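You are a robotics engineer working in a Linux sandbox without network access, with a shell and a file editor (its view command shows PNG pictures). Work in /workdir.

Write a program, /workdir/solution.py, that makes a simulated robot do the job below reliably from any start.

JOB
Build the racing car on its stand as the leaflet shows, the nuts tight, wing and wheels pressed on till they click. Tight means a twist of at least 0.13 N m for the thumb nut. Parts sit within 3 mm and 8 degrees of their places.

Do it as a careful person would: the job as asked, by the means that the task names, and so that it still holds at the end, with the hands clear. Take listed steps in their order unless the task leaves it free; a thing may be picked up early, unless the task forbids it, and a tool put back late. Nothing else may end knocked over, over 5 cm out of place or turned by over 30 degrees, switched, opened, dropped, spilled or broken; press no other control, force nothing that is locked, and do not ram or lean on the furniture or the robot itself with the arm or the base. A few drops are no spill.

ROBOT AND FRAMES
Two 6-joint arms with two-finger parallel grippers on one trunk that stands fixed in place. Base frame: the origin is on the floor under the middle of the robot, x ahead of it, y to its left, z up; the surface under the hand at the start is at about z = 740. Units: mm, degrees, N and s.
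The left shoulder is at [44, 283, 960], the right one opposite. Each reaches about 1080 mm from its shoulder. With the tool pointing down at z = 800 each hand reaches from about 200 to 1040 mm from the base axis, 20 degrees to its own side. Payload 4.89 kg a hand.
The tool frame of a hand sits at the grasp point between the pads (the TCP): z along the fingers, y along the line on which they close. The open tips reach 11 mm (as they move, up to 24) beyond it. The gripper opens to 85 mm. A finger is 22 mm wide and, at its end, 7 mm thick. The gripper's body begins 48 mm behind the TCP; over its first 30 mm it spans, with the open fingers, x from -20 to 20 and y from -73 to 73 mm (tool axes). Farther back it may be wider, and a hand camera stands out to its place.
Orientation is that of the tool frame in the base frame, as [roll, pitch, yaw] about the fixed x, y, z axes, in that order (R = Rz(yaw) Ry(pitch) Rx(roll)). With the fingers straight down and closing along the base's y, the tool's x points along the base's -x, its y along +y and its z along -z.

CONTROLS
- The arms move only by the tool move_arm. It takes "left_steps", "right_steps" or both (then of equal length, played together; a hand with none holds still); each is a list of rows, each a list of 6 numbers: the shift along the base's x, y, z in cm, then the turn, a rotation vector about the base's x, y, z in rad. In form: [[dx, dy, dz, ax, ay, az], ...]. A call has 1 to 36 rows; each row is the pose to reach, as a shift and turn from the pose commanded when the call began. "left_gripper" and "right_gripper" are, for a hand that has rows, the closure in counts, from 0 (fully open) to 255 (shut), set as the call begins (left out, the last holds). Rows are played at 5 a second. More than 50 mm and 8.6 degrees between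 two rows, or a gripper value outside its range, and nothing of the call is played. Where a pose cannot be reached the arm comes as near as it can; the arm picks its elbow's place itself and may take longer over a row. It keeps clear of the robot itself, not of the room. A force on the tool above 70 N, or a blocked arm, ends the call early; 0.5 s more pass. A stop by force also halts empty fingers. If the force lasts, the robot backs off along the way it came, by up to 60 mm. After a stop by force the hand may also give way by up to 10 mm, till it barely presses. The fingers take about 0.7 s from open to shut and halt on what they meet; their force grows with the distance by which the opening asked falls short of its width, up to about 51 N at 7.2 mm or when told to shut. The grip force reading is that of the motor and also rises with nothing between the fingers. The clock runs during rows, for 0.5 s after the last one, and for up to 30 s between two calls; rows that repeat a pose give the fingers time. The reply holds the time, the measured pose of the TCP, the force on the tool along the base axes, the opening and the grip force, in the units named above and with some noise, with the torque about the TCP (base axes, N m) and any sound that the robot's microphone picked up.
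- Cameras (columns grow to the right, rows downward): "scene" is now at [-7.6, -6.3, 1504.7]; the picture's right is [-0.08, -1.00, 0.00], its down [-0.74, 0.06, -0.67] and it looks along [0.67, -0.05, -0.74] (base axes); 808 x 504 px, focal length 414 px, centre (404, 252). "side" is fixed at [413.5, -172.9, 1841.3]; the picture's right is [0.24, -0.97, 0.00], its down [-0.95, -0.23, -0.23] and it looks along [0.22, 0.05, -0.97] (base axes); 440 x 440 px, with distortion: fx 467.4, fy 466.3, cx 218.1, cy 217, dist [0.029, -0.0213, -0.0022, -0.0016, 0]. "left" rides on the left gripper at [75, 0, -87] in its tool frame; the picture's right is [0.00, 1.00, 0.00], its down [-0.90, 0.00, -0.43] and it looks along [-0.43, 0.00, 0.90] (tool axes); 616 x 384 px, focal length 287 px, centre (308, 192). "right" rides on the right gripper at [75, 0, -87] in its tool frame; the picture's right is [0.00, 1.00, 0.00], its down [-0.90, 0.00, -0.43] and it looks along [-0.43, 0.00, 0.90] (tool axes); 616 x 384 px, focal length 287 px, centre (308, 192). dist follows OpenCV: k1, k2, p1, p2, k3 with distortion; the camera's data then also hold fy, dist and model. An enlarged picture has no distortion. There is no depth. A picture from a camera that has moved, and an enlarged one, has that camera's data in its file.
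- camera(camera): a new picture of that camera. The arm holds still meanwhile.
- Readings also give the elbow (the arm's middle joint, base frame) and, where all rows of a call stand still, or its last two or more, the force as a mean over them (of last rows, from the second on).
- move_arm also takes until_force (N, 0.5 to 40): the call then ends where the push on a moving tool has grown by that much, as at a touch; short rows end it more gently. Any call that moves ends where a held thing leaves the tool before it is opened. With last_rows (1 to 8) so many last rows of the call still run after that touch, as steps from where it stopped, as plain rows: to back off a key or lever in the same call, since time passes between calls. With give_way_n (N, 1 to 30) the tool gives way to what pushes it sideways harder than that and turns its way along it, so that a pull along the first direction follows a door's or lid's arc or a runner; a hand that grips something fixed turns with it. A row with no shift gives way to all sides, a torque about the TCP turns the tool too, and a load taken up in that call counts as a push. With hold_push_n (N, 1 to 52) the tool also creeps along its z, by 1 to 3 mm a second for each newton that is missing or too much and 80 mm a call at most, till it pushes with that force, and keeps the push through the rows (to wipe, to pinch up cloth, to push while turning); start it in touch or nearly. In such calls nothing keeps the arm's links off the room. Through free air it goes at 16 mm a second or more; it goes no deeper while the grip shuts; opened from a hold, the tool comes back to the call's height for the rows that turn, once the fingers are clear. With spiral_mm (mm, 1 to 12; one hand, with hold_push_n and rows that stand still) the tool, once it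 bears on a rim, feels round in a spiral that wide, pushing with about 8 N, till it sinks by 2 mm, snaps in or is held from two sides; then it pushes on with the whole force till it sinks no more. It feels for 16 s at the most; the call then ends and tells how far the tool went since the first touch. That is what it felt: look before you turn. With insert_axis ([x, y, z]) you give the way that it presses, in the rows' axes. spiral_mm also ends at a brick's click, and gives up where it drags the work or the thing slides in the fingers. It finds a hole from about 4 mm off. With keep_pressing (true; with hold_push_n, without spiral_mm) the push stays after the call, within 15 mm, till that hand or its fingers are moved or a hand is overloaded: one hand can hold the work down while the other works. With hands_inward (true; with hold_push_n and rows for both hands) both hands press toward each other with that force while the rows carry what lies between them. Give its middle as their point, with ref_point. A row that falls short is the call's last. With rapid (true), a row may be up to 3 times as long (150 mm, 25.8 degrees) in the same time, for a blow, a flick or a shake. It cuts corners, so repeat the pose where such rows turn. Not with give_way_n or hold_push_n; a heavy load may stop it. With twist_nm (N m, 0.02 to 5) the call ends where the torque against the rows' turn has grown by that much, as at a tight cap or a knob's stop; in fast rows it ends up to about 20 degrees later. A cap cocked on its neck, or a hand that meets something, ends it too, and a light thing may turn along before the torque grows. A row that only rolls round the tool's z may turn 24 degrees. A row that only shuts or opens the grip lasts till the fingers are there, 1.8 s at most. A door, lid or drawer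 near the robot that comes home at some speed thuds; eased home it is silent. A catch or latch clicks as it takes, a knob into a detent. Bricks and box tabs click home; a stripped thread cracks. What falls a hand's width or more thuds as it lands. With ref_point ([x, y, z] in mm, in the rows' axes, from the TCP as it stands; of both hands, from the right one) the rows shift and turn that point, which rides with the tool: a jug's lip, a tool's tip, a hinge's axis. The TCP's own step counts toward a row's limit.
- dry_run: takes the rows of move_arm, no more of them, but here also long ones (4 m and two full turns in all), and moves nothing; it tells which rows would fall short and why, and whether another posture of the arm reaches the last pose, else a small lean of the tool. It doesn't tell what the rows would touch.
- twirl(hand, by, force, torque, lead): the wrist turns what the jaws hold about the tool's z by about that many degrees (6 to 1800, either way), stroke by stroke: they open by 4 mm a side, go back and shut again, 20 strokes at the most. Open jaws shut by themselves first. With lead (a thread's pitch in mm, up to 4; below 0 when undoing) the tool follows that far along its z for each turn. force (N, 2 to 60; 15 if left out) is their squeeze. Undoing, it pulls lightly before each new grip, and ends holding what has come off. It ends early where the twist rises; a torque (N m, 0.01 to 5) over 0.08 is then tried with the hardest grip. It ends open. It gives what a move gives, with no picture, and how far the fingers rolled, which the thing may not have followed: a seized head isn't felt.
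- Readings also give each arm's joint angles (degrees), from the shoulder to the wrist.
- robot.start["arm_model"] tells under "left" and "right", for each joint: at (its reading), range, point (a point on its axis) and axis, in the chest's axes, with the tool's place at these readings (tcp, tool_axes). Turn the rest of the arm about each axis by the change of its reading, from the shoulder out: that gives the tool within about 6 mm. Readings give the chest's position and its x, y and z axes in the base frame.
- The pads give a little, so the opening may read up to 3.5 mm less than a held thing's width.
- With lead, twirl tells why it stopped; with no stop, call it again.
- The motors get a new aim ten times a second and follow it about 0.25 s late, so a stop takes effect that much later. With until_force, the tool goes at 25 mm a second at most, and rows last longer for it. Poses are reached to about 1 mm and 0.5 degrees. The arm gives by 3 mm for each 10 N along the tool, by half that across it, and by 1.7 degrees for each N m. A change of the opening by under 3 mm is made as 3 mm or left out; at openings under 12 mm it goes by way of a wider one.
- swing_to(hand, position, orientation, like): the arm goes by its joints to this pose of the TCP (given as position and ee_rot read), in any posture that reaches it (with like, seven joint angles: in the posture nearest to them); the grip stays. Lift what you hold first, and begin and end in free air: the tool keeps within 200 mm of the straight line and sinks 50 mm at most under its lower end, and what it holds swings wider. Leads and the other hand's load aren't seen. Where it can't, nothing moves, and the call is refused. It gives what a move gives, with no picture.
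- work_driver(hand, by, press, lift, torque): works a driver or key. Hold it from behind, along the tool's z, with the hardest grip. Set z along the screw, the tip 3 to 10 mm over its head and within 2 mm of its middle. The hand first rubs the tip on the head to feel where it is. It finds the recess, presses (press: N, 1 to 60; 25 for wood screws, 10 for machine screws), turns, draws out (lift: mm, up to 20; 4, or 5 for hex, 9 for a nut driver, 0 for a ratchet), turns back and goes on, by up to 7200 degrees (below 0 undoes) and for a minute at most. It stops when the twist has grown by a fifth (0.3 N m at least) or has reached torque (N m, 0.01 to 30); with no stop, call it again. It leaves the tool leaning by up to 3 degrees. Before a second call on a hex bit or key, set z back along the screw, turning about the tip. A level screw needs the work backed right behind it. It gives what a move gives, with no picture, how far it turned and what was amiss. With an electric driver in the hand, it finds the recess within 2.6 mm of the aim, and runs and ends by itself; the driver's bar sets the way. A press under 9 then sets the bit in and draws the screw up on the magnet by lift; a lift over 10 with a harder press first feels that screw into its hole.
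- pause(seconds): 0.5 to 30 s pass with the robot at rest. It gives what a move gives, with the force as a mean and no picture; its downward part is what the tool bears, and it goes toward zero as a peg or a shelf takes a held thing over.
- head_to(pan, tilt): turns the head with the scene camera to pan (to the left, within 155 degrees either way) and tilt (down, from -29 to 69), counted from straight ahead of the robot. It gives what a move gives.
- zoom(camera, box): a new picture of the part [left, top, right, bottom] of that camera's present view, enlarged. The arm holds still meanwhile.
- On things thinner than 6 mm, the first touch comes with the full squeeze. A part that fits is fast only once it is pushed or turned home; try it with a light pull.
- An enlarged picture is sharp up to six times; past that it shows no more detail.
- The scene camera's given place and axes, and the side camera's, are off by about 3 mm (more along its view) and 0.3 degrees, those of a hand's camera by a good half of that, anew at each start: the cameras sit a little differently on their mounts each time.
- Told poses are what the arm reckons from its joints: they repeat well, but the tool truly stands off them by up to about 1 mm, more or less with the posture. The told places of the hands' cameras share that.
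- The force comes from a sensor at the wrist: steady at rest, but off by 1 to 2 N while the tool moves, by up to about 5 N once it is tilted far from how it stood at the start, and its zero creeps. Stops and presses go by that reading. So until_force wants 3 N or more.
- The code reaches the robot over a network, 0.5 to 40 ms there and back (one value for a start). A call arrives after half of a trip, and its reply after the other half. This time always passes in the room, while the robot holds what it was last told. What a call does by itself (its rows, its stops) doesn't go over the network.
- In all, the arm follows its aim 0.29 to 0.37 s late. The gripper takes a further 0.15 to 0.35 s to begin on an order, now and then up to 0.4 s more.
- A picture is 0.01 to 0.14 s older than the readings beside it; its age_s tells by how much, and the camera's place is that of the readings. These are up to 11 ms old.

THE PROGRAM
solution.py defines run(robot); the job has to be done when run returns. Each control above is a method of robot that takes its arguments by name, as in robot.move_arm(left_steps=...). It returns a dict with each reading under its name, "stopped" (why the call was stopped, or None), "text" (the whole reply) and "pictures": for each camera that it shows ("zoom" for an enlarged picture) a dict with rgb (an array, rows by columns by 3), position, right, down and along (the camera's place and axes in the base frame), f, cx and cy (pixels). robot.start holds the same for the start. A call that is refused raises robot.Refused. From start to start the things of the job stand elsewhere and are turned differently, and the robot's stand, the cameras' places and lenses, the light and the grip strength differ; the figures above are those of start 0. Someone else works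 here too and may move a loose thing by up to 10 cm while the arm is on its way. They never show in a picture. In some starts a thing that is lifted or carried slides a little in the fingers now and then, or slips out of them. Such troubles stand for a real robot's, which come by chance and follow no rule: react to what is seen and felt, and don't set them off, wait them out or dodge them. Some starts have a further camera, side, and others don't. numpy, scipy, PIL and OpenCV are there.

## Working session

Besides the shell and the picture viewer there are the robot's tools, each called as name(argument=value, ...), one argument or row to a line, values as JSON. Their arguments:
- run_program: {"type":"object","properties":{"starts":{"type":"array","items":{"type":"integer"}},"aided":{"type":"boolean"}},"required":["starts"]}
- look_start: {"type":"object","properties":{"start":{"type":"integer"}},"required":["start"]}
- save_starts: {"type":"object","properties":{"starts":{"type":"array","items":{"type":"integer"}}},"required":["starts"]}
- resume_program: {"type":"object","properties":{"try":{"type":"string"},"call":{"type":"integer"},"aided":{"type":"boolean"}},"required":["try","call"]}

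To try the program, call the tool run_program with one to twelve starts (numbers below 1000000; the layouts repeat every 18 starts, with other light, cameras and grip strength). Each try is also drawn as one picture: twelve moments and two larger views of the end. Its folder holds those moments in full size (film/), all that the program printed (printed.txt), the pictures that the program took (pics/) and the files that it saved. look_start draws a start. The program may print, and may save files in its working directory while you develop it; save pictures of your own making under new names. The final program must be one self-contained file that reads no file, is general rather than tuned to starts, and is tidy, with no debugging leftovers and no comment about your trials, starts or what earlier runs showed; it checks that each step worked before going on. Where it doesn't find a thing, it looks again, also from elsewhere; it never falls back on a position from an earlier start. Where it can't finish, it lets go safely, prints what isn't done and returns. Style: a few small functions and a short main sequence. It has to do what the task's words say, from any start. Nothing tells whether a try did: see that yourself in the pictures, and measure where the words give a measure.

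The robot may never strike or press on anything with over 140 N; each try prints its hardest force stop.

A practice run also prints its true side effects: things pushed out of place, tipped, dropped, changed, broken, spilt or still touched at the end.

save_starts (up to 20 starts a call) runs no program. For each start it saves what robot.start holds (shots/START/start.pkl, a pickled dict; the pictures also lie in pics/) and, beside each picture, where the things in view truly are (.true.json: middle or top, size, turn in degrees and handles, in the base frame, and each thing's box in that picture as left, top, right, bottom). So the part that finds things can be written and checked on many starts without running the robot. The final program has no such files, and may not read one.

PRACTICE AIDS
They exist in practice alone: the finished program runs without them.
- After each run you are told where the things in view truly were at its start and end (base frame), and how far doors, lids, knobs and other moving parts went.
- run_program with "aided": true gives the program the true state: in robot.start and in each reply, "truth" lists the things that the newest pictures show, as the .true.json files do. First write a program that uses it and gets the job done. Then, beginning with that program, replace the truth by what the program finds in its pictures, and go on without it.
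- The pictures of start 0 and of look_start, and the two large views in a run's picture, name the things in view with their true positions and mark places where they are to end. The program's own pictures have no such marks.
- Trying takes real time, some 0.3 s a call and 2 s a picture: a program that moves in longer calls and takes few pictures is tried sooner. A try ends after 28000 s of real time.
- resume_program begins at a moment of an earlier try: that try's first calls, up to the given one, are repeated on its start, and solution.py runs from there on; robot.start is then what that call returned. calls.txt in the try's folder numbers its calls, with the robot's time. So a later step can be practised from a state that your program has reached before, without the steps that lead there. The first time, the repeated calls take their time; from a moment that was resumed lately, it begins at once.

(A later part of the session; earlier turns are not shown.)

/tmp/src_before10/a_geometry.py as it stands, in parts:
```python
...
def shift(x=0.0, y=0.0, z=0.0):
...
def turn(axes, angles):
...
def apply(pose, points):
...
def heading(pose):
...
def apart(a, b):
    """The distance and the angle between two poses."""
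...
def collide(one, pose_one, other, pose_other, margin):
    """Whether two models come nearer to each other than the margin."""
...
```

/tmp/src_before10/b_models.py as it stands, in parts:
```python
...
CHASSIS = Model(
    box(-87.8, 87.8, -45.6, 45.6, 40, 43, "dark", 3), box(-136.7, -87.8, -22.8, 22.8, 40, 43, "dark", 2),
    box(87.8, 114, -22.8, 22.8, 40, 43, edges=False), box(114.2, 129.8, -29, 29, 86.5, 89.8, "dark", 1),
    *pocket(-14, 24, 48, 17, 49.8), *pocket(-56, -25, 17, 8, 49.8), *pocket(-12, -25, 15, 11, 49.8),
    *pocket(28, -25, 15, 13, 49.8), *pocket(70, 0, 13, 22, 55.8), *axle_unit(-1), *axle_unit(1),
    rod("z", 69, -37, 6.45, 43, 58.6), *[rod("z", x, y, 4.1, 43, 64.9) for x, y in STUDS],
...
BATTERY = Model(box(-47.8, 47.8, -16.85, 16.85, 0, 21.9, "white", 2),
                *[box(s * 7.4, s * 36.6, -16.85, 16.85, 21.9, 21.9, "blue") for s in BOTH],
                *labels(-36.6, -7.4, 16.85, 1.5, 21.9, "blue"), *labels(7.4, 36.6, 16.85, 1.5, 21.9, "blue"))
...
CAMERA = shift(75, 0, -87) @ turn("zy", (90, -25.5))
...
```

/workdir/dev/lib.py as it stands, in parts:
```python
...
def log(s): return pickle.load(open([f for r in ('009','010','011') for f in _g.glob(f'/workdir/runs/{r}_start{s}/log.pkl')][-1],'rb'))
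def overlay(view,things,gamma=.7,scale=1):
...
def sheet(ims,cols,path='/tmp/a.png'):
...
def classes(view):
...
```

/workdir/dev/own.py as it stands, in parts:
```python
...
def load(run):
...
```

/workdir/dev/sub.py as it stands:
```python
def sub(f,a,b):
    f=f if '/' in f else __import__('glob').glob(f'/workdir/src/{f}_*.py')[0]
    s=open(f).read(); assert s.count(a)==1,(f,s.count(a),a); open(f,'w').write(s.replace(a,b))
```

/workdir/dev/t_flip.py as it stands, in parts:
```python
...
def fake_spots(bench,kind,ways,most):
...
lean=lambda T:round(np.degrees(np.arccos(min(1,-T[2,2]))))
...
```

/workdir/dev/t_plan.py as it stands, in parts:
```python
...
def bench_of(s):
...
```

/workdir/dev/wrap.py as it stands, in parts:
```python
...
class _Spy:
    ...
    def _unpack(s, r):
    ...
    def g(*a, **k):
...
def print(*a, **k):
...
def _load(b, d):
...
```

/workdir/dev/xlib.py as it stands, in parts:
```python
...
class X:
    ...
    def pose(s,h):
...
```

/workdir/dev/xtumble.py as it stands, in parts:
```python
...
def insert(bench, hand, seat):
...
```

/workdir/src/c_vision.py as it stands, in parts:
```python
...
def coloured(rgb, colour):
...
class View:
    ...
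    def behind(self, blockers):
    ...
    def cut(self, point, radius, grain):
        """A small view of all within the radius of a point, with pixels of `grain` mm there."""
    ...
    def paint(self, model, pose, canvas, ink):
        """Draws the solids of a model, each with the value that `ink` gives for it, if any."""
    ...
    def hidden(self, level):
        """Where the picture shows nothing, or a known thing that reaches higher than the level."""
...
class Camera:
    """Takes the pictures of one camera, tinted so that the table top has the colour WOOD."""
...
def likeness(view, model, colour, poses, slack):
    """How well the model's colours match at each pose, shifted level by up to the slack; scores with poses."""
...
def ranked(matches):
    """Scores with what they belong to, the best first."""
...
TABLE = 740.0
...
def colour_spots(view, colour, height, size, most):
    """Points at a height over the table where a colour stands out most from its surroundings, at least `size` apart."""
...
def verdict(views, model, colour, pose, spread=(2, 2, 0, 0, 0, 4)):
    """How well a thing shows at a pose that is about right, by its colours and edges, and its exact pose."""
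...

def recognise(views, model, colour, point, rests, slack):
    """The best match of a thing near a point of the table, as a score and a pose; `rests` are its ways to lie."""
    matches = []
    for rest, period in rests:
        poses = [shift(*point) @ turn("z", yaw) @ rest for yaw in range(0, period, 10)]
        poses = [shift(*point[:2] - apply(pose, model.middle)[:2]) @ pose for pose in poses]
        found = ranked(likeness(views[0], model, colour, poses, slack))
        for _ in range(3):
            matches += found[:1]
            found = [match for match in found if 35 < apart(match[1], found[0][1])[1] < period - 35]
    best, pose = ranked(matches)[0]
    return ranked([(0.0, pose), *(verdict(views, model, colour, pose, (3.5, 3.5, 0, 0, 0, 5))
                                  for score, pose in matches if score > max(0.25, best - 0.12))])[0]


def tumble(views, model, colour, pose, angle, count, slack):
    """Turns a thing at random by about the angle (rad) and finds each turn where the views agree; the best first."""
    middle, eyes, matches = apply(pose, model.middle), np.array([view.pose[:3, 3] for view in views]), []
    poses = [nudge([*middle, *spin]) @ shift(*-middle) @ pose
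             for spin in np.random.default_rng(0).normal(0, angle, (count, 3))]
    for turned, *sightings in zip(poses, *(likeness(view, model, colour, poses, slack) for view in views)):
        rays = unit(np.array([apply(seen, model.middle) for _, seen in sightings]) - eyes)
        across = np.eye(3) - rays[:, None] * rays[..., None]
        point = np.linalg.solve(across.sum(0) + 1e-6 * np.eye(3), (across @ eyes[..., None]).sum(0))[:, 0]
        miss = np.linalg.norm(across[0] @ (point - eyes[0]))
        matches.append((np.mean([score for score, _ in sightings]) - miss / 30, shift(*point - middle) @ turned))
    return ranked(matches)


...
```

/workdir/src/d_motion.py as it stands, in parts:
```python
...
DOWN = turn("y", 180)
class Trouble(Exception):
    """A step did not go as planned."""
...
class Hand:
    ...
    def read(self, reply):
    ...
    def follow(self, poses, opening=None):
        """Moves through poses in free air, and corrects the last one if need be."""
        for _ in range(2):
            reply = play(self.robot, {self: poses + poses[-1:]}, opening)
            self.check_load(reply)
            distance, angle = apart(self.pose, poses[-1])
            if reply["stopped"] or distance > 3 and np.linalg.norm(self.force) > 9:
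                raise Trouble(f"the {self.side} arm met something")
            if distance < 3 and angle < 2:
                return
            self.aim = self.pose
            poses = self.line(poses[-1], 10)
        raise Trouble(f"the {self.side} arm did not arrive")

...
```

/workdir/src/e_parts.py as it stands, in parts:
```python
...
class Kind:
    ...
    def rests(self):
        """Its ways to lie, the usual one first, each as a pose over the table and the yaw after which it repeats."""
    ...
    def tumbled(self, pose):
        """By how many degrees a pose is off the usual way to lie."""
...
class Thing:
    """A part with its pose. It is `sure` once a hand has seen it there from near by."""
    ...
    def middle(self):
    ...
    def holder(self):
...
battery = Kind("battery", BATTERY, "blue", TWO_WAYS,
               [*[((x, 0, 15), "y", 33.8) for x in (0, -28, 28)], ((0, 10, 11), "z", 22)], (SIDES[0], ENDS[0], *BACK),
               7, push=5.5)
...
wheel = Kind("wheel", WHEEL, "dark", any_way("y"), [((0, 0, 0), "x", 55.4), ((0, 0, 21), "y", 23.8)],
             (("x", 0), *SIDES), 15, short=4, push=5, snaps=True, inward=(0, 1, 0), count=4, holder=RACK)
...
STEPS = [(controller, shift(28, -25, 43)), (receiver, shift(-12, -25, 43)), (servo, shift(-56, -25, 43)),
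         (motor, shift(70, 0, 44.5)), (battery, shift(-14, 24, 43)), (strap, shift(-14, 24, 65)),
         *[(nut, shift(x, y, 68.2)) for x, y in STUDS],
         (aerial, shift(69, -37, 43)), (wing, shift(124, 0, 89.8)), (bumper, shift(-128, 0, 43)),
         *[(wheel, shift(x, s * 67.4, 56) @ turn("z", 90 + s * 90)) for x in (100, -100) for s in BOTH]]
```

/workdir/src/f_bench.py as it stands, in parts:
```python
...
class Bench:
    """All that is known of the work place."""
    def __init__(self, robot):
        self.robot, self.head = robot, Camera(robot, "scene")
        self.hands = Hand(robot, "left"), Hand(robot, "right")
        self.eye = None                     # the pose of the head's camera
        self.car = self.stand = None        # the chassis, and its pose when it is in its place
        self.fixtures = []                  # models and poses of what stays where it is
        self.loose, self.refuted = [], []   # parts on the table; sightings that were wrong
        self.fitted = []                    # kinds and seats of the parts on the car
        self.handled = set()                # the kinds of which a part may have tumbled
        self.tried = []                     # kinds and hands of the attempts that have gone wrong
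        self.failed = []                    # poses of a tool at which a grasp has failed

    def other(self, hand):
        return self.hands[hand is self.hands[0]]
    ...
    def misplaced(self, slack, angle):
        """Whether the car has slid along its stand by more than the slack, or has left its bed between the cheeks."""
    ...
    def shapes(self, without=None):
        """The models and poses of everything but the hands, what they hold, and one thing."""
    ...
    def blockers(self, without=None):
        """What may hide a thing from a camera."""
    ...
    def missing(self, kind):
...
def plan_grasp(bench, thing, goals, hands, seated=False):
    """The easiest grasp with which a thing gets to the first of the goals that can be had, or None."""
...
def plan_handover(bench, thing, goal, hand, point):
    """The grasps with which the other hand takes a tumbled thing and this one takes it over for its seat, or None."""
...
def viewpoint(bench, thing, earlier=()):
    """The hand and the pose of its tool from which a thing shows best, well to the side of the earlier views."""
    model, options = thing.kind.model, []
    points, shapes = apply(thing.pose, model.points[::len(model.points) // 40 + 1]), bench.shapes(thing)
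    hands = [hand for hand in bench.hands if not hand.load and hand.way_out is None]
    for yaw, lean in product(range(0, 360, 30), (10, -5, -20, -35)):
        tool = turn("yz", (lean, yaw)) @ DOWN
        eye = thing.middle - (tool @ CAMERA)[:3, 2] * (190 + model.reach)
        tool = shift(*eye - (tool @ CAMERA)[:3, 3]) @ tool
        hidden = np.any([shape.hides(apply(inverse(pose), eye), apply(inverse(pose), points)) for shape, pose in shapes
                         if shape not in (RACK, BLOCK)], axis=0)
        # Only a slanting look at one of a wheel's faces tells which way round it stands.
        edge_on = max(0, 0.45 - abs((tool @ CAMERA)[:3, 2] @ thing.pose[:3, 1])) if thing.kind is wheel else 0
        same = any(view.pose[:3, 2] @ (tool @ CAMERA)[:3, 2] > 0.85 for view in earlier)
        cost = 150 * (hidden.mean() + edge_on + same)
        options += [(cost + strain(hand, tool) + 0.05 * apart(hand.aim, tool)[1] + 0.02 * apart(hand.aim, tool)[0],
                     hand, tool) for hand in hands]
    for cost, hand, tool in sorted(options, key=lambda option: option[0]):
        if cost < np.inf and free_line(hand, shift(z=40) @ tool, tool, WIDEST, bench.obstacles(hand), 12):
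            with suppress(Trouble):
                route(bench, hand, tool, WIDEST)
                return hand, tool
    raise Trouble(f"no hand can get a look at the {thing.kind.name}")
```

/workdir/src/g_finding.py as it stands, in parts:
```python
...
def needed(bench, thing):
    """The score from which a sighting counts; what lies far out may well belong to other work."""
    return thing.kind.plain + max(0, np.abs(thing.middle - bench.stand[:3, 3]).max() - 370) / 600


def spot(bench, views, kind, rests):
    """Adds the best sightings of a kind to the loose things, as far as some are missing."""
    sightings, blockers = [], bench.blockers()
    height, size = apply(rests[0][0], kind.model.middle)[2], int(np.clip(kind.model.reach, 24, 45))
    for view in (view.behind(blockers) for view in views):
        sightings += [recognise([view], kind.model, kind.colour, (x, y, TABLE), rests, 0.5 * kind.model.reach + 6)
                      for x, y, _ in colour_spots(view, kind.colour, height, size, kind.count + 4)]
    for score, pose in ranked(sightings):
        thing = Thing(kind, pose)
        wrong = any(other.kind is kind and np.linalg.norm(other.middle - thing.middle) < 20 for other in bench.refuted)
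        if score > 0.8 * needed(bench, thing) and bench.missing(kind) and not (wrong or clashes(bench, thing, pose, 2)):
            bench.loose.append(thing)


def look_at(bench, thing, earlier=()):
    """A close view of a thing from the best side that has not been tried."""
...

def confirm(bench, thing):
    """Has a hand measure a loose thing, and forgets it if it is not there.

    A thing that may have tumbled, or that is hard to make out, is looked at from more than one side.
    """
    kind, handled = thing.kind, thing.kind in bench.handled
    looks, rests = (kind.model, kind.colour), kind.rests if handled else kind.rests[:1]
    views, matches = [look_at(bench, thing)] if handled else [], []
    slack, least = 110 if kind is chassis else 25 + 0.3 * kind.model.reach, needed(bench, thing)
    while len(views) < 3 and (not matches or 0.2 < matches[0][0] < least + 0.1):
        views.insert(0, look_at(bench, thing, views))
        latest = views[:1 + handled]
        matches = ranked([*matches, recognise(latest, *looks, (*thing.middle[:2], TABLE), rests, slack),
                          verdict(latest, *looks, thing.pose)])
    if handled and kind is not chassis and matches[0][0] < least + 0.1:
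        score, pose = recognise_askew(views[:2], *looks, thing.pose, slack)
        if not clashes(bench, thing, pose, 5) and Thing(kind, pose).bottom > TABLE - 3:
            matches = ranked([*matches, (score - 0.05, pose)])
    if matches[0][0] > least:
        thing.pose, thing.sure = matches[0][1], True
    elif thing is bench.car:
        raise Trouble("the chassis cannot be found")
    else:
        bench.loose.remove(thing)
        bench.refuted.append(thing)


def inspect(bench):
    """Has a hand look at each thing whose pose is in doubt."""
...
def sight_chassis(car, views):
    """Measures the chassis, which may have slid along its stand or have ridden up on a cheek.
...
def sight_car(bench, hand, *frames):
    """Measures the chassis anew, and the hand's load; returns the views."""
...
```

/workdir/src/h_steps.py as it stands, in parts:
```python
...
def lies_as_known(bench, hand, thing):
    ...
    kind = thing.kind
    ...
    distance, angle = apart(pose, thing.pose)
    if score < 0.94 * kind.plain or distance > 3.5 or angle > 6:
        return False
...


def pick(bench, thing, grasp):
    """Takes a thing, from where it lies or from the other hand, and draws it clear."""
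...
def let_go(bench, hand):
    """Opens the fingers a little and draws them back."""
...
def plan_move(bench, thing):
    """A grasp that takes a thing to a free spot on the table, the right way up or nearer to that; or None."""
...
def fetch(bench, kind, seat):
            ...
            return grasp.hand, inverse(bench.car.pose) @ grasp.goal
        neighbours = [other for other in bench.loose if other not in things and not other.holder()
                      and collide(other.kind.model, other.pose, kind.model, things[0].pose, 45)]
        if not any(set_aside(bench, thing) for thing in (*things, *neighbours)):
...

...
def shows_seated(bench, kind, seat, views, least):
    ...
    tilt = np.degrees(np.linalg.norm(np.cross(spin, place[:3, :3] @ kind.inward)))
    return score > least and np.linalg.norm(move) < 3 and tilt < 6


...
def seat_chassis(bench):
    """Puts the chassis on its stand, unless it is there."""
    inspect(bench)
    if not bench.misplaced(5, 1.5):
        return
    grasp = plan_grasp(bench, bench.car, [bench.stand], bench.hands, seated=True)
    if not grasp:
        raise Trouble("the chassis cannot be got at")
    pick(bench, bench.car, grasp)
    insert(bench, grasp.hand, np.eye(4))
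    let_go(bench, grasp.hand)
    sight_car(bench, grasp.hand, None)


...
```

View /tmp/b.png

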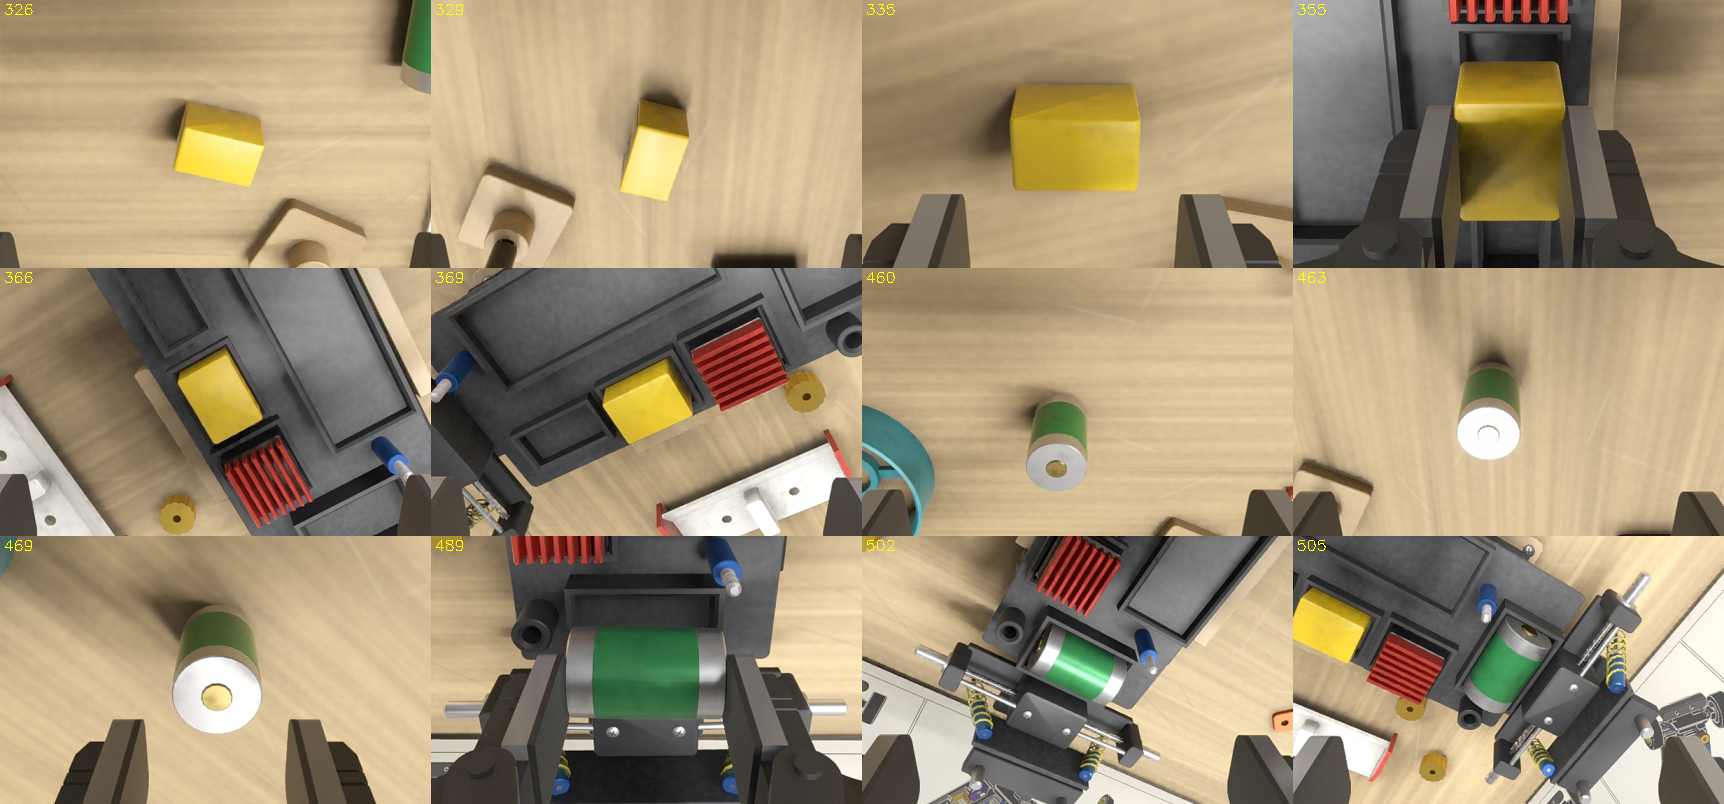

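View /tmp/a.png

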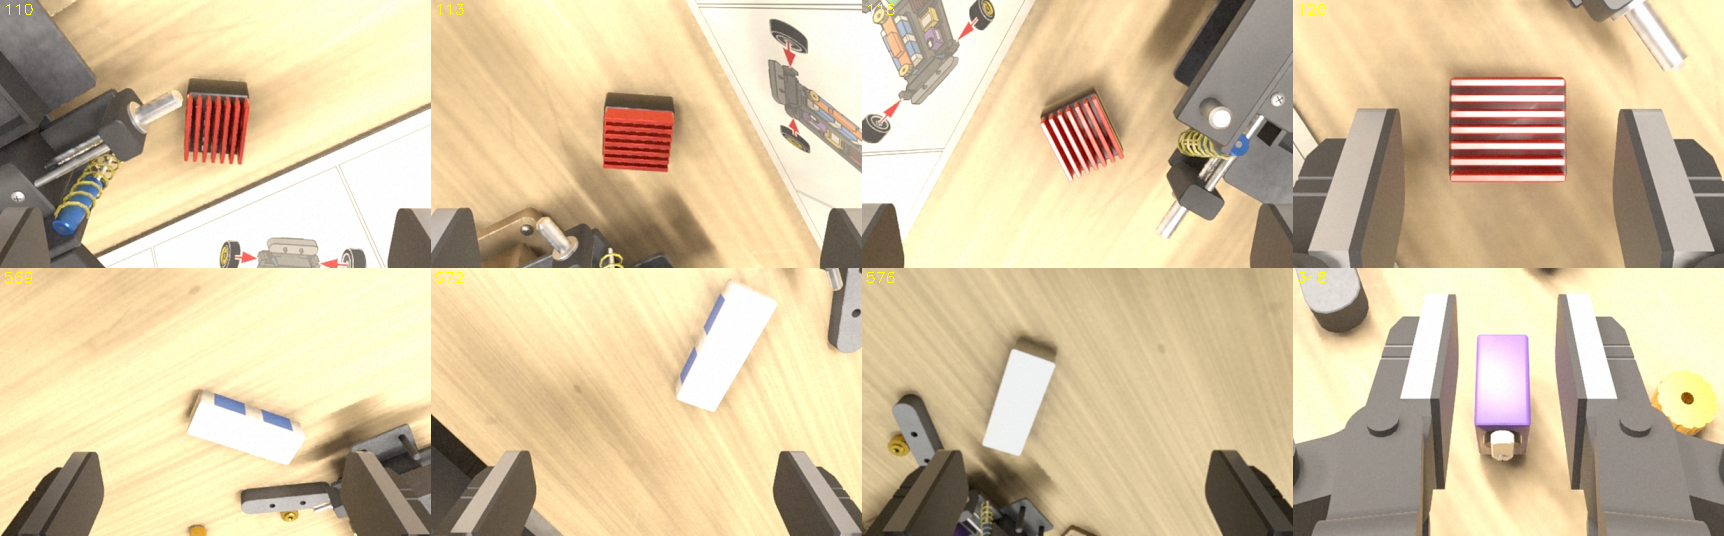

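```bash
cd /workdir/dev && cat > /tmp/e1.py <<'EOF'
from sub import sub
sub('c','''def recognise(views, model, colour, point, rests, slack):''','''def agreement(view, model, pose):
    """The area in which a view shows the colours that a thing would have at a pose."""
    patch, area = view.cut(apply(pose, model.middle), model.reach + 6, 0.5), 0
    inks = {name: number for number, name in enumerate({solid.colour for solid in model.solids} - {None}, 1)}
    drawn = patch.paint(model, pose, np.zeros(patch.rgb.shape[:2], np.uint8), lambda solid: inks.get(solid.colour))
    for name, ink in inks.items():
        area += 0.25 * (coloured(patch.rgb, name) & (drawn == ink)).sum()
    return area


def way_round(views, model, pose):
    """The pose of a thing; for a plain box, the half turn of it that its marks plainly speak for, if any."""
    if len(model.bodies) > 1:
        return pose
    turns = [(0, pose @ shift(*model.middle) @ turn(axis, 180) @ shift(*-model.middle)) for axis in "xyz"]
    return ranked((lead + sum(agreement(view, model, way) for view in views), way)
                  for lead, way in [(30, pose), *turns])[0][1]


def recognise(views, model, colour, point, rests, slack):''')
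sub('f','''        # Only a slanting look at one of a wheel's faces tells which way round it stands.
        edge_on = max(0, 0.45 - abs((tool @ CAMERA)[:3, 2] @ thing.pose[:3, 1])) if thing.kind is wheel else 0
        same = any(view.pose[:3, 2] @ (tool @ CAMERA)[:3, 2] > 0.85 for view in earlier)
        cost = 150 * (hidden.mean() + edge_on + same)
''','''        # Which way round a thing lies is told by its top, or by either face of a wheel.
        facing = abs(along @ thing.pose[:3, 1]) if thing.kind is wheel else max(-along @ thing.pose[:3, 2], 0)
        same = any(view.pose[:3, 2] @ along > 0.85 for view in earlier)
        cost = 150 * (hidden.mean() + max(0, 0.45 - facing) + same)
''')
sub('f','''        eye = thing.middle - (tool @ CAMERA)[:3, 2] * (190 + model.reach)
''','''        along = (tool @ CAMERA)[:3, 2]
        eye = thing.middle - along * (190 + model.reach)
''')
sub('f','''        self.failed = []                    # poses of a tool at which a grasp has failed
''','''        self.failed = []                    # poses of a tool at which a grasp has failed
        self.lenience = 0.0                 # by how much a sighting may fall short, once a search has found nothing
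''')
sub('g','''    return thing.kind.plain + max(0, np.abs(thing.middle - bench.stand[:3, 3]).max() - 370) / 600
''','''    return thing.kind.plain - bench.lenience + max(0, np.abs(thing.middle - bench.stand[:3, 3]).max() - 370) / 600
''')
sub('g','''    for view in (view.behind(blockers) for view in views):
        sightings += [recognise([view], kind.model, kind.colour, (x, y, TABLE), rests, 0.5 * kind.model.reach + 6)
                      for x, y, _ in colour_spots(view, kind.colour, height, size, kind.count + 4)]
''','''    underside = kind.model.solids[0].colour if len(rests) > 1 else None
    for view, colour in product((view.behind(blockers) for view in views), {kind.colour, underside} - {None}):
        sightings += [recognise([view], kind.model, kind.colour, (x, y, TABLE), rests, 0.5 * kind.model.reach + 6)
                      for x, y, _ in colour_spots(view, colour, height, size, kind.count + 4)]
''')
sub('g','''def confirm(bench, thing):''','''def look_closer(bench, thing, views):
    """Settles how a thing that has been moved lies: a chassis may lean, and a box on its side hide its marks."""
    if thing is bench.car:
        sight_chassis(thing, views)
    for _ in range(3):
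        thing.pose = way_round(views, thing.kind.model, thing.pose)
        top = thing.pose[:3, 2]
        if len(thing.kind.model.bodies) > 1 or top[2] < -0.7 or any(view.pose[:3, 2] @ top < -0.35 for view in views):
            return
        views = [*views, look_at(bench, thing, views)]


def confirm(bench, thing):''')
sub('g','''        thing.pose, thing.sure = matches[0][1], True
''','''        thing.pose, thing.sure = matches[0][1], True
        if handled:
            look_closer(bench, thing, views)
''')
sub('g','''    for _ in range(2):
        if bench.missing(kind):
            bench.handled.add(kind)
''','''    for lenience in (0, 0.06, 0.12):
        if bench.missing(kind):
            bench.lenience = max(bench.lenience, lenience)
            bench.handled.add(kind)
''')
sub('h','score < 0.94 * kind.plain or','score < 0.62 * kind.plain or')
sub('h','''    return score > least and np.linalg.norm(move) < 3 and tilt < 6
''','''    return score > least and np.linalg.norm(move) < 3 and tilt < 6 and way_round(views, kind.model, pose) is pose
''')
sub('h','''    """Puts the chassis on its stand, unless it is there."""
    inspect(bench)
    if not bench.misplaced(5, 1.5):
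        return
    grasp = plan_grasp(bench, bench.car, [bench.stand], bench.hands, seated=True)
    if not grasp:
        raise Trouble("the chassis cannot be got at")
    pick(bench, bench.car, grasp)
    insert(bench, grasp.hand, np.eye(4))
    let_go(bench, grasp.hand)
    sight_car(bench, grasp.hand, None)
''','''    """Puts the chassis on its stand, unless it sits there."""
    inspect(bench)
    for slack, angle in ((5, 1.5), (5, 1.5), (12, 2.5), (12, 2.5)):
        if not bench.misplaced(slack, angle):
            return
        grasp = plan_grasp(bench, bench.car, [bench.stand], bench.hands, seated=True)
        if not grasp:
            break
        pick(bench, bench.car, grasp)
        insert(bench, grasp.hand, np.eye(4))
        let_go(bench, grasp.hand)
        sight_car(bench, grasp.hand, None)
    raise Trouble("the chassis cannot be set on its stand")
''')
sub('h','''        neighbours = [other for other in bench.loose if other not in things and not other.holder()
''','''        neighbours = [other for other in bench.loose if other not in things and other.kind is not aerial
''')
EOF
PYTHONPATH=.:$PYTHONPATH python3 /tmp/e1.py; cat > t_flipseat.py <<'EOF'
"""agreement of seated boxes vs their half turns, from logs"""
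from lib import *
import lib,glob,re
def view_at(L,n,st):
    side=L[n][1]['camera']; p=list(L[n][2]['pictures'].values())[0]; p=dict(p,rgb=cv2.imdecode(np.frombuffer(p['rgb'],np.uint8),1))
    r=next(L[k][2] for k in range(n,0,-1) if side+'_position' in L[k][2]); h=st['hands'][side=='right']
    c=Camera.__new__(Camera); c.gains=h[4][1]
    return c.view(p,shift(*r[side+'_position'])@turn('xyz',r[side+'_ee_rot'])@h[0])
def areas(views,model,pose): return np.array([sum(agreement(v,model,pose@f) for v in views) for f in [np.eye(4)]+[shift(*model.middle)@turn(a,180)@shift(*-model.middle) for a in 'xyz']])
if __name__=='__main__':
  for d in sorted(glob.glob('../runs/04[57]*')+glob.glob('../runs/05[13]*')):
    try: L=pickle.load(open(d+'/log.pkl','rb')); S=pickle.load(open(d+'/states.pkl','rb'))
    except Exception: continue
    out=[]
    for n,st in S.items():
        if st['fitted'] and st['fitted'][-1][0] in('receiver','battery','bumper') and L[n][0]=='zoom':
            k=getattr(lib,st['fitted'][-1][0]); v=view_at(L,n,st); sc,pose=verdict([v],k.model,k.colour,st['car']@st['fitted'][-1][1],(.5,.5,3,3,3,2))
            a=areas([v],k.model,pose); out.append(f'{k.name[:3]} {a[0]:.0f} {(a[1:]-a[0]).round()}')
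    print(d[8:],' | '.join(out),flush=True)
EOF
OMP_NUM_THREADS=1 PYTHONPATH=.:$PYTHONPATH timeout 500 python3 t_flipseat.py
```

```text
045_start36 rec 679 [-274. -274. -238.] | bat 3076 [-1807. -1807.     0.]
045_start43 rec 654 [-272. -272. -228.] | bat 2913 [-1880. -1880.     0.] | bum 1600 [0. 0. 0.]
045_start50 rec 656 [-266. -266. -224.] | bat 2962 [-1866. -1866.     0.] | bum 1600 [0. 0. 0.]
045_start53 rec 584 [-232. -232. -132.] | bat 3056 [-1892. -1892.     0.] | bum 1602 [0. 0. 0.]
047_start54 rec 680 [-272. -272. -237.] | bat 3286 [-2005. -2005.     0.] | bum 1595 [0. 0. 0.]
047_start55 rec 679 [-264. -264. -237.] | bat 3260 [-1982. -1982.     0.] | bum 1604 [0. 0. 0.]
047_start56 rec 667 [-258. -258. -238.] | bat 3240 [-2024. -2024.     0.]
047_start58 
047_start59 rec 687 [-273. -273. -235.] | bat 3263 [-2025. -2025.     0.] | bum 1642 [0. 0. 0.]
047_start60 rec 669 [-266. -266. -252.] | bat 3038 [-1880. -1880.     0.] | bum 2036 [0. 0. 0.]
051_start74 
051_start75 rec 672 [-262. -262. -235.] | bat 3268 [-2010. -2010.     0.] | bum 1717 [0. 0. 0.]
051_start76 rec 664 [-265. -265. -224.] | bat 2906 [-1771. -1771.     0.] | bum 1702 [0. 0. 0.]
051_start80 rec 662 [-267. -267. -235.] | bat 3264 [-2015. -2015.     0.]
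051_start82 rec 689 [-267. -267. -237.] | bat 3293 [-2007. -2007.     0.] | bum 1687 [0. 0. 0.]
051_start83 rec 676 [-268. -268. -230.] | bat 3238 [-2017. -2017.     0.] | bum 1720 [0. 0. 0.]
053_start92 rec 458 [370. 370.  -3.]
053_start98 rec 674 [-251. -251. -231.]
```

```bash
cd /workdir/dev && cat > t_bat.py <<'EOF'
from t_flipseat import *
exec(compile(open('/workdir/dev/wrap.py').read(),'wrap.py','exec'),vars(lib))
d='../runs/053_start98'; L=pickle.load(open(d+'/log.pkl','rb')); S=pickle.load(open(d+'/states.pkl','rb')); print(list(S))
st=S[max(S)]
class R: start=lib._Spy._unpack(None,L[0][2])
b=Bench(R); lib._load(b,st); lib._p=lambda *a:print(*a)
b.loose=[t for t in b.loose if t.kind not in(battery,motor)]
for h in b.hands: h.pose=shift(400,520*h.sign,1100)@DOWN
def head(n):
    p=L[n][2]['pictures']['zoom']; return b.head.view(dict(p,rgb=cv2.imdecode(np.frombuffer(p['rgb'],np.uint8),1)),b.eye)
print([(k,L[k][0],L[k][1].get('camera')) for k in range(565,583)])
V=[head(n) for n in range(578,582)]
lib.spot(b,V,battery,battery.rests[1:])
for ns in ((569,572),(572,576),(576,569)):
    vs=[view_at(L,n,st).behind(b.blockers()[:2]) for n in ns]
    s,p=recognise(vs,BATTERY,'blue',(444,16,740),battery.rests,40); print(round(s,2),battery.tumbled(p),apply(p,BATTERY.middle),heading(p),areas(vs,BATTERY,p))
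EOF
OMP_NUM_THREADS=1 PYTHONPATH=.:$PYTHONPATH timeout 500 python3 t_bat.py
```

```text
[92, 311, 441]
[(565, 'move_arm', None), (566, 'move_arm', None), (567, 'move_arm', None), (568, 'pause', None), (569, 'zoom', 'left'), (570, 'move_arm', None), (571, 'pause', None), (572, 'zoom', 'left'), (573, 'move_arm', None), (574, 'move_arm', None), (575, 'pause', None), (576, 'zoom', 'right'), (577, 'move_arm', None), (578, 'zoom', 'scene'), (579, 'zoom', 'scene'), (580, 'zoom', 'scene'), (581, 'zoom', 'scene'), (582, 'move_arm', None)]
spot battery [[244.0, 426.0, 788.0, 142.0]] 10.1s
0.64 179.99998873795212 [443.04  16.4  750.95] 38.50484295228761 [6859.25 3085.5  3085.5  6859.25]
0.62 179.99999914622634 [443.78  16.51 750.95] 38.2809802738252 [6413.75 2576.75 2576.75 6413.75]
0.52 179.9999965849054 [451.51  22.97 750.95] 37.89972194970236 [6018.5 2510.  2510.  6018.5]
```

```bash
cd /workdir/dev && cat >> t_bat.py <<'EOF'
ims=[]
for v in V:
    v=v.behind(b.blockers()); ims+=[overlay(v,[(BATTERY,p)],1),classes(v)]
    print([np.round(x[:2]) for x in colour_spots(v,'white',11,45,5)], recognise([v],BATTERY,'blue',(444,16,740),battery.rests[1:],30)[0])
sheet([cv2.resize(i,None,fx=.6,fy=.6) for i in ims],4)
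EOF
OMP_NUM_THREADS=1 PYTHONPATH=.:$PYTHONPATH timeout 500 python3 t_bat.py | tail -4
```

```text
[array([434.,   3.]), array([548.,   0.]), array([461.,  39.]), array([566.,  42.])] 0.38896071525716636
[array([266., 525.]), array([644., 486.]), array([254., 402.]), array([386., 480.]), array([383., 588.])] 0.0
[array([ 953., -393.]), array([ 908., -387.]), array([ 863., -384.]), array([ 752., -144.]), array([ 749., -201.])] 0.0
[array([512., 501.]), array([953., 657.]), array([1031.,  426.]), array([1031.,  471.]), array([557., 486.])] 0.0
```

View /tmp/a.png

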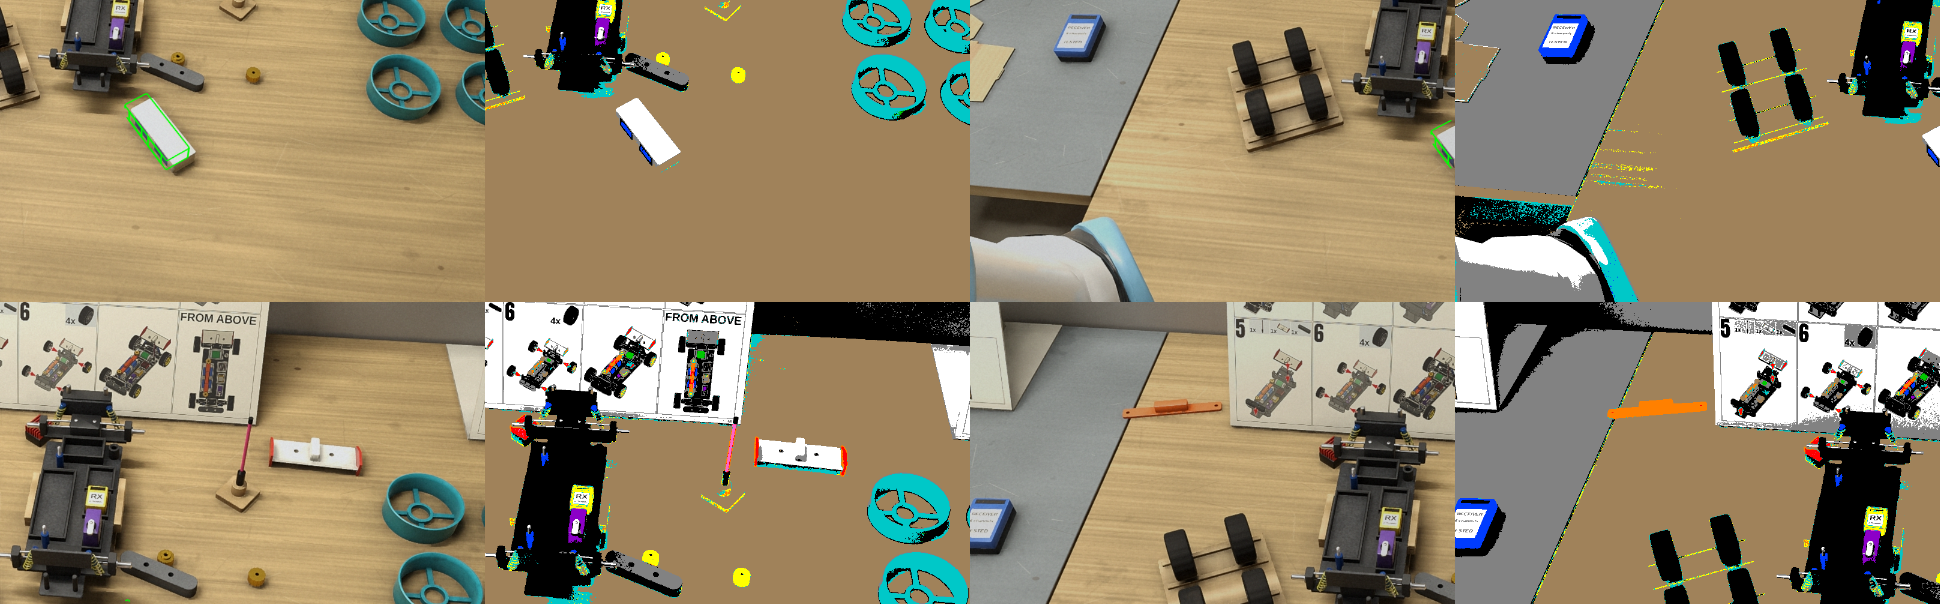

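```bash
cd /workdir/dev && cat > /tmp/e1.py <<'EOF'
from sub import sub
sub('c','''    best, pose = ranked(matches)[0]
    return ranked([(0.0, pose), *(verdict(views, model, colour, pose, (3.5, 3.5, 0, 0, 0, 5))
                                  for score, pose in matches if score > max(0.25, best - 0.12))])[0]
''','''    best, pose = ranked(matches)[0]
    play = (3.5,) if model.reach < 45 else (3.5, 7)
    return ranked([(0.0, pose), *(verdict(views, model, colour, pose, (off, off, 0, 0, 0, 5))
                                  for (score, pose), off in product(matches, play) if score > max(0.25, best - 0.12))])[0]
'''.replace('play','offs'))
EOF
PYTHONPATH=.:$PYTHONPATH python3 /tmp/e1.py; cat >> t_bat.py <<'EOF'
v=V[0].behind(b.blockers()); s,p=recognise([v],BATTERY,'blue',(444,16,740),battery.rests[1:],30); print(s,battery.tumbled(p),apply(p,BATTERY.middle),heading(p),likeness(v,BATTERY,'blue',[p],0)[0][0])
q=shift(443.5,16.3,740)@turn('z',38.5)@battery.rests[-1][0]; s,q=verdict([v],BATTERY,'blue',q); print(s,apply(q,BATTERY.middle),likeness(v,BATTERY,'blue',[q],0)[0][0])
EOF
OMP_NUM_THREADS=1 PYTHONPATH=.:$PYTHONPATH timeout 500 python3 t_bat.py | tail -10
```

```text
spot battery [[655.0, 547.0, 762.0, 39.0]] 14.8s
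0.64 179.99998877036094 [443.04  16.4  750.95] 38.504673468085805 [6859.5  3085.25 3085.25 6859.5 ]
0.62 179.99999914622634 [443.78  16.51 750.95] 38.2809802738252 [6413.75 2576.75 2576.75 6413.75]
0.59 179.99999502168694 [442.94  16.36 750.95] 37.996419236153145 [6295.25 2739.75 2739.75 6295.25]
[array([434.,   3.]), array([548.,   0.]), array([461.,  39.]), array([566.,  42.])] 0.38896071525716636
[array([647., 483.]), array([266., 522.]), array([257., 423.]), array([269., 477.]), array([587., 483.])] 0.0
[array([ 953., -393.]), array([ 908., -387.]), array([ 863., -384.]), array([ 752., -144.]), array([ 749., -201.])] 0.0
[array([512., 501.]), array([953., 657.]), array([1031.,  426.]), array([1031.,  471.]), array([587., 486.])] 0.0
0.38896071525716636 90.00000003035956 [421.22  14.32 787.8 ] -92.61281372765569 0.6496508121490479
0.6063202107519212 [446.29  14.99 750.95] 0.47469276189804077
```

```bash
cd /workdir/dev && cat > /tmp/e1.py <<'EOF'
s=open('/workdir/src/c_vision.py').read()
a=s.index('def recognise(views'); b=s.index('def tumble(')
s=s[:a]+'''def recognise(views, model, colour, point, rests, slack):
    """The best match of a thing near a point of the table, as a score and a pose; `rests` are its ways to lie."""
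    matches = [(0.0, shift(*point) @ rests[0][0])]
    spreads = [(off, off, 0, 0, 0, 5) for off in ((3.5, 7) if 45 < model.reach < 100 else (3.5,))]
    for rest, period in rests:
        poses = [shift(*point) @ turn("z", yaw) @ rest for yaw in range(0, period, 10)]
        poses = [shift(*point[:2] - apply(pose, model.middle)[:2]) @ pose for pose in poses]
        found = ranked(likeness(views[0], model, colour, poses, slack))
        found = [pose for score, pose in found if score > max(0.25, found[0][0] - 0.12)]
        for _ in range(3):
            matches += [verdict(views, model, colour, pose, spread) for pose, spread in product(found[:1], spreads)]
            found = [pose for pose in found if 35 < apart(pose, found[0])[1] < period - 35]
    return ranked(matches)[0]


'''+s[b:]
open('/workdir/src/c_vision.py','w').write(s)
EOF
PYTHONPATH=.:$PYTHONPATH python3 /tmp/e1.py; OMP_NUM_THREADS=1 PYTHONPATH=.:$PYTHONPATH timeout 500 python3 t_bat.py | tail -10
cat > t_mc.py <<'EOF'
"""random drops on real layouts: can the part be got at?"""
import sys; seed=int(sys.argv[1]); N=int(sys.argv[2]); sys.argv=[sys.argv[0],'nothing']
from t_flip import *
rng=np.random.default_rng(seed)
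def chain_of(b,t,seat):
    kind=t.kind; hands=[h for h in b.hands if kind is not wheel or h.sign*seat[1,3]>0]; out=''
    for step in range(4):
        if g:=plan_grasp(b,t,[b.car.pose@seat],hands,True): return out+f'OK{lean(g.tool)}/{lean(g.goal@g.hold)}p{[p for h,w,p in kind.holds if h is g.hold][0]:.0f}'
        if kind.tumbled(t.pose)>30:
            for sp,hh in product(fake_spots(b,kind,[kind.rests[-1][0]],1),hands):
                if h:=plan_handover(b,t,b.car.pose@seat,hh,(*sp[:2,3],860)): return out+'OVER'
        nb=[o for o in b.loose if o is not t and o.kind is not aerial and collide(o.kind.model,o.pose,kind.model,t.pose,45)]
        for o in (t,*nb):
            if g:=plan_move(b,o): break
        else: return out+'STUCK'
        if o is not t: b.fixtures+=o.holder(); o.pose=g.goal; out+=f'[{o.kind.name}] '; continue
        low=apply(g.goal,kind.model.corners)[:,2].min()-740
        out+=f'{round(kind.tumbled(t.pose))}>{round(kind.tumbled(g.goal))}({lean(g.tool)}/{lean(g.goal@g.hold)}{f" h{low:.0f}" if low>1 else ""}) '
        if low>1:
            better=[r for r,_ in kind.rests[bool(kind.holder):] if kind.tumbled(r)<kind.tumbled(t.pose)-30]
            r=max(better,key=lambda r:max((r@tw)[2,:3]@g.goal[2,:3] for tw in kind.twins)); t.pose=shift(*g.goal[:2,3],740)@turn('z',heading(g.goal))@r
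        else: t.pose=g.goal
    return out+'LOOP'
B={}
for n in range(N):
    s=int(rng.integers(18)); i=int(rng.integers(15)); b=bench_of(s); t0=time.time()
    b.loose=[t for t in b.loose if not collide(t.kind.model,t.pose,CHASSIS,shift(z=-40)@b.stand,5)or t.kind is STEPS[i][0]]
    for kind,seat in STEPS[:i+1]:
        T=[t for t in b.loose if t.kind is kind]; t=T and T[0]
        if t: b.loose.remove(t); b.fixtures+=t.holder()
    if not t: continue
    b.fitted=STEPS[:i]
    for _ in range(100):
        u=rng.random(); xy=t.middle[:2]*(1-u)+u*(b.car.pose@seat)[:2,3]+rng.normal(0,40,2); rests=kind.rests[bool(kind.holder):]; ri=int(rng.integers(len(rests)))
        pose=shift(*xy,740)@turn('z',rng.uniform(0,360))@rests[ri][0]
        if not any(collide(kind.model,pose,*sh,1) for sh in b.shapes()): break
    t=Thing(kind,pose,True); b.loose.append(t)
    rel=(t.middle-b.stand[:3,3])[:2].round(); near=[{id(v):k for k,v in vars(lib).items() if isinstance(v,Model)}[id(m)] for m,p in b.shapes(t) if collide(kind.model,pose,m,p,20)]
    print(s,i,kind.name,ri,rel,set(near) or '',chain_of(b,t,seat),round(time.time()-t0),flush=True)
EOF
(OMP_NUM_THREADS=1 PYTHONPATH=.:$PYTHONPATH timeout 540 python3 t_mc.py 1 300 > /tmp/f1.txt 2>&1 & OMP_NUM_THREADS=1 PYTHONPATH=.:$PYTHONPATH timeout 540 python3 t_mc.py 2 300 > /tmp/f2.txt 2>&1; wait; cat /tmp/f1.txt /tmp/f2.txt | wc -l;  cat /tmp/f1.txt /tmp/f2.txt | grep 'STUCK\|LOOP\|Error')
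```

```text
spot battery [[655.0, 547.0, 762.0, 39.0]] 23.1s
0.64 179.99998877036094 [443.04  16.4  750.95] 38.504673468085805 [6859.5  3085.25 3085.25 6859.5 ]
0.62 179.99999914622634 [443.78  16.51 750.95] 38.2809802738252 [6413.75 2576.75 2576.75 6413.75]
0.59 179.99999502168694 [442.94  16.36 750.95] 37.996419236153145 [6295.25 2739.75 2739.75 6295.25]
[array([434.,   3.]), array([548.,   0.]), array([461.,  39.]), array([566.,  42.])] 0.6070416184191423
[array([647., 483.]), array([266., 522.]), array([257., 423.]), array([269., 477.]), array([587., 483.])] 0.0
[array([ 953., -393.]), array([ 908., -387.]), array([ 863., -384.]), array([ 752., -144.]), array([ 749., -201.])] 0.0
[array([512., 501.]), array([953., 657.]), array([1031.,  426.]), array([1031.,  471.]), array([587., 486.])] 0.0
0.6070416184191423 179.99999524638955 [446.31  15.   750.95] 38.41435131693224 0.4755406081676483
0.6063202107519212 [446.29  14.99 750.95] 0.47469276189804077
202
8 7 thumb nut 1 [ 45. -61.] {'STAND'} STUCK 4
2 8 aerial 0 [-54. -83.] {'STAND'} [wing] STUCK 38
6 6 thumb nut 1 [-88.  29.] {'STAND'} STUCK 4
2 1 receiver 0 [-80.  19.] {'STAND'} STUCK 2
7 0 controller 1 [83. 42.] {'CHASSIS', 'STAND'} STUCK 3
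4 0 controller 1 [ 52. -67.] {'CHASSIS', 'STAND'} [wing] STUCK 6
0 7 thumb nut 2 [ 89. -13.] {'STAND'} STUCK 6
14 8 aerial 0 [  57. -250.] {'BLOCK'} STUCK 15
6 13 wheel 1 [-100.   -2.] {'BATTERY', 'SERVO', 'STAND', 'CHASSIS', 'BUMPER'} STUCK 9
1 11 wheel 1 [109.  22.] {'CHASSIS', 'STAND'} STUCK 8
0 13 wheel 2 [-97.  16.] {'BATTERY', 'SERVO', 'STAND', 'CHASSIS', 'BUMPER'} STUCK 10
11 7 thumb nut 1 [16. 65.] {'STAND'} STUCK 4
2 3 motor 0 [87. 23.] {'CHASSIS', 'STAND'} STUCK 5
17 7 thumb nut 0 [77. -1.] {'STAND'} STUCK 3
4 1 receiver 1 [150.  23.] {'LEAFLET'} [wing] STUCK 4
9 7 thumb nut 0 [ 98. -33.]  STUCK 5
2 3 motor 1 [81. 68.] {'CHASSIS', 'STAND'} STUCK 6
1 3 motor 1 [-37.  77.] {'CHASSIS', 'STAND'} STUCK 5
16 3 motor 0 [94. 38.] {'CHASSIS', 'STAND'} STUCK 5
14 3 motor 0 [-98.  -2.] {'SERVO', 'CHASSIS', 'STAND'} [bumper] [bumper] STUCK 14
1 8 aerial 0 [88. 83.]  STUCK 20
3 5 strap 1 [-19.  80.] {'STAND'} STUCK 4
17 6 thumb nut 2 [-77. -11.] {'STAND'} STUCK 6
3 13 wheel 1 [-96.   3.] {'BUMPER', 'BATTERY', 'SERVO', 'CHASSIS', 'STAND'} STUCK 9
```

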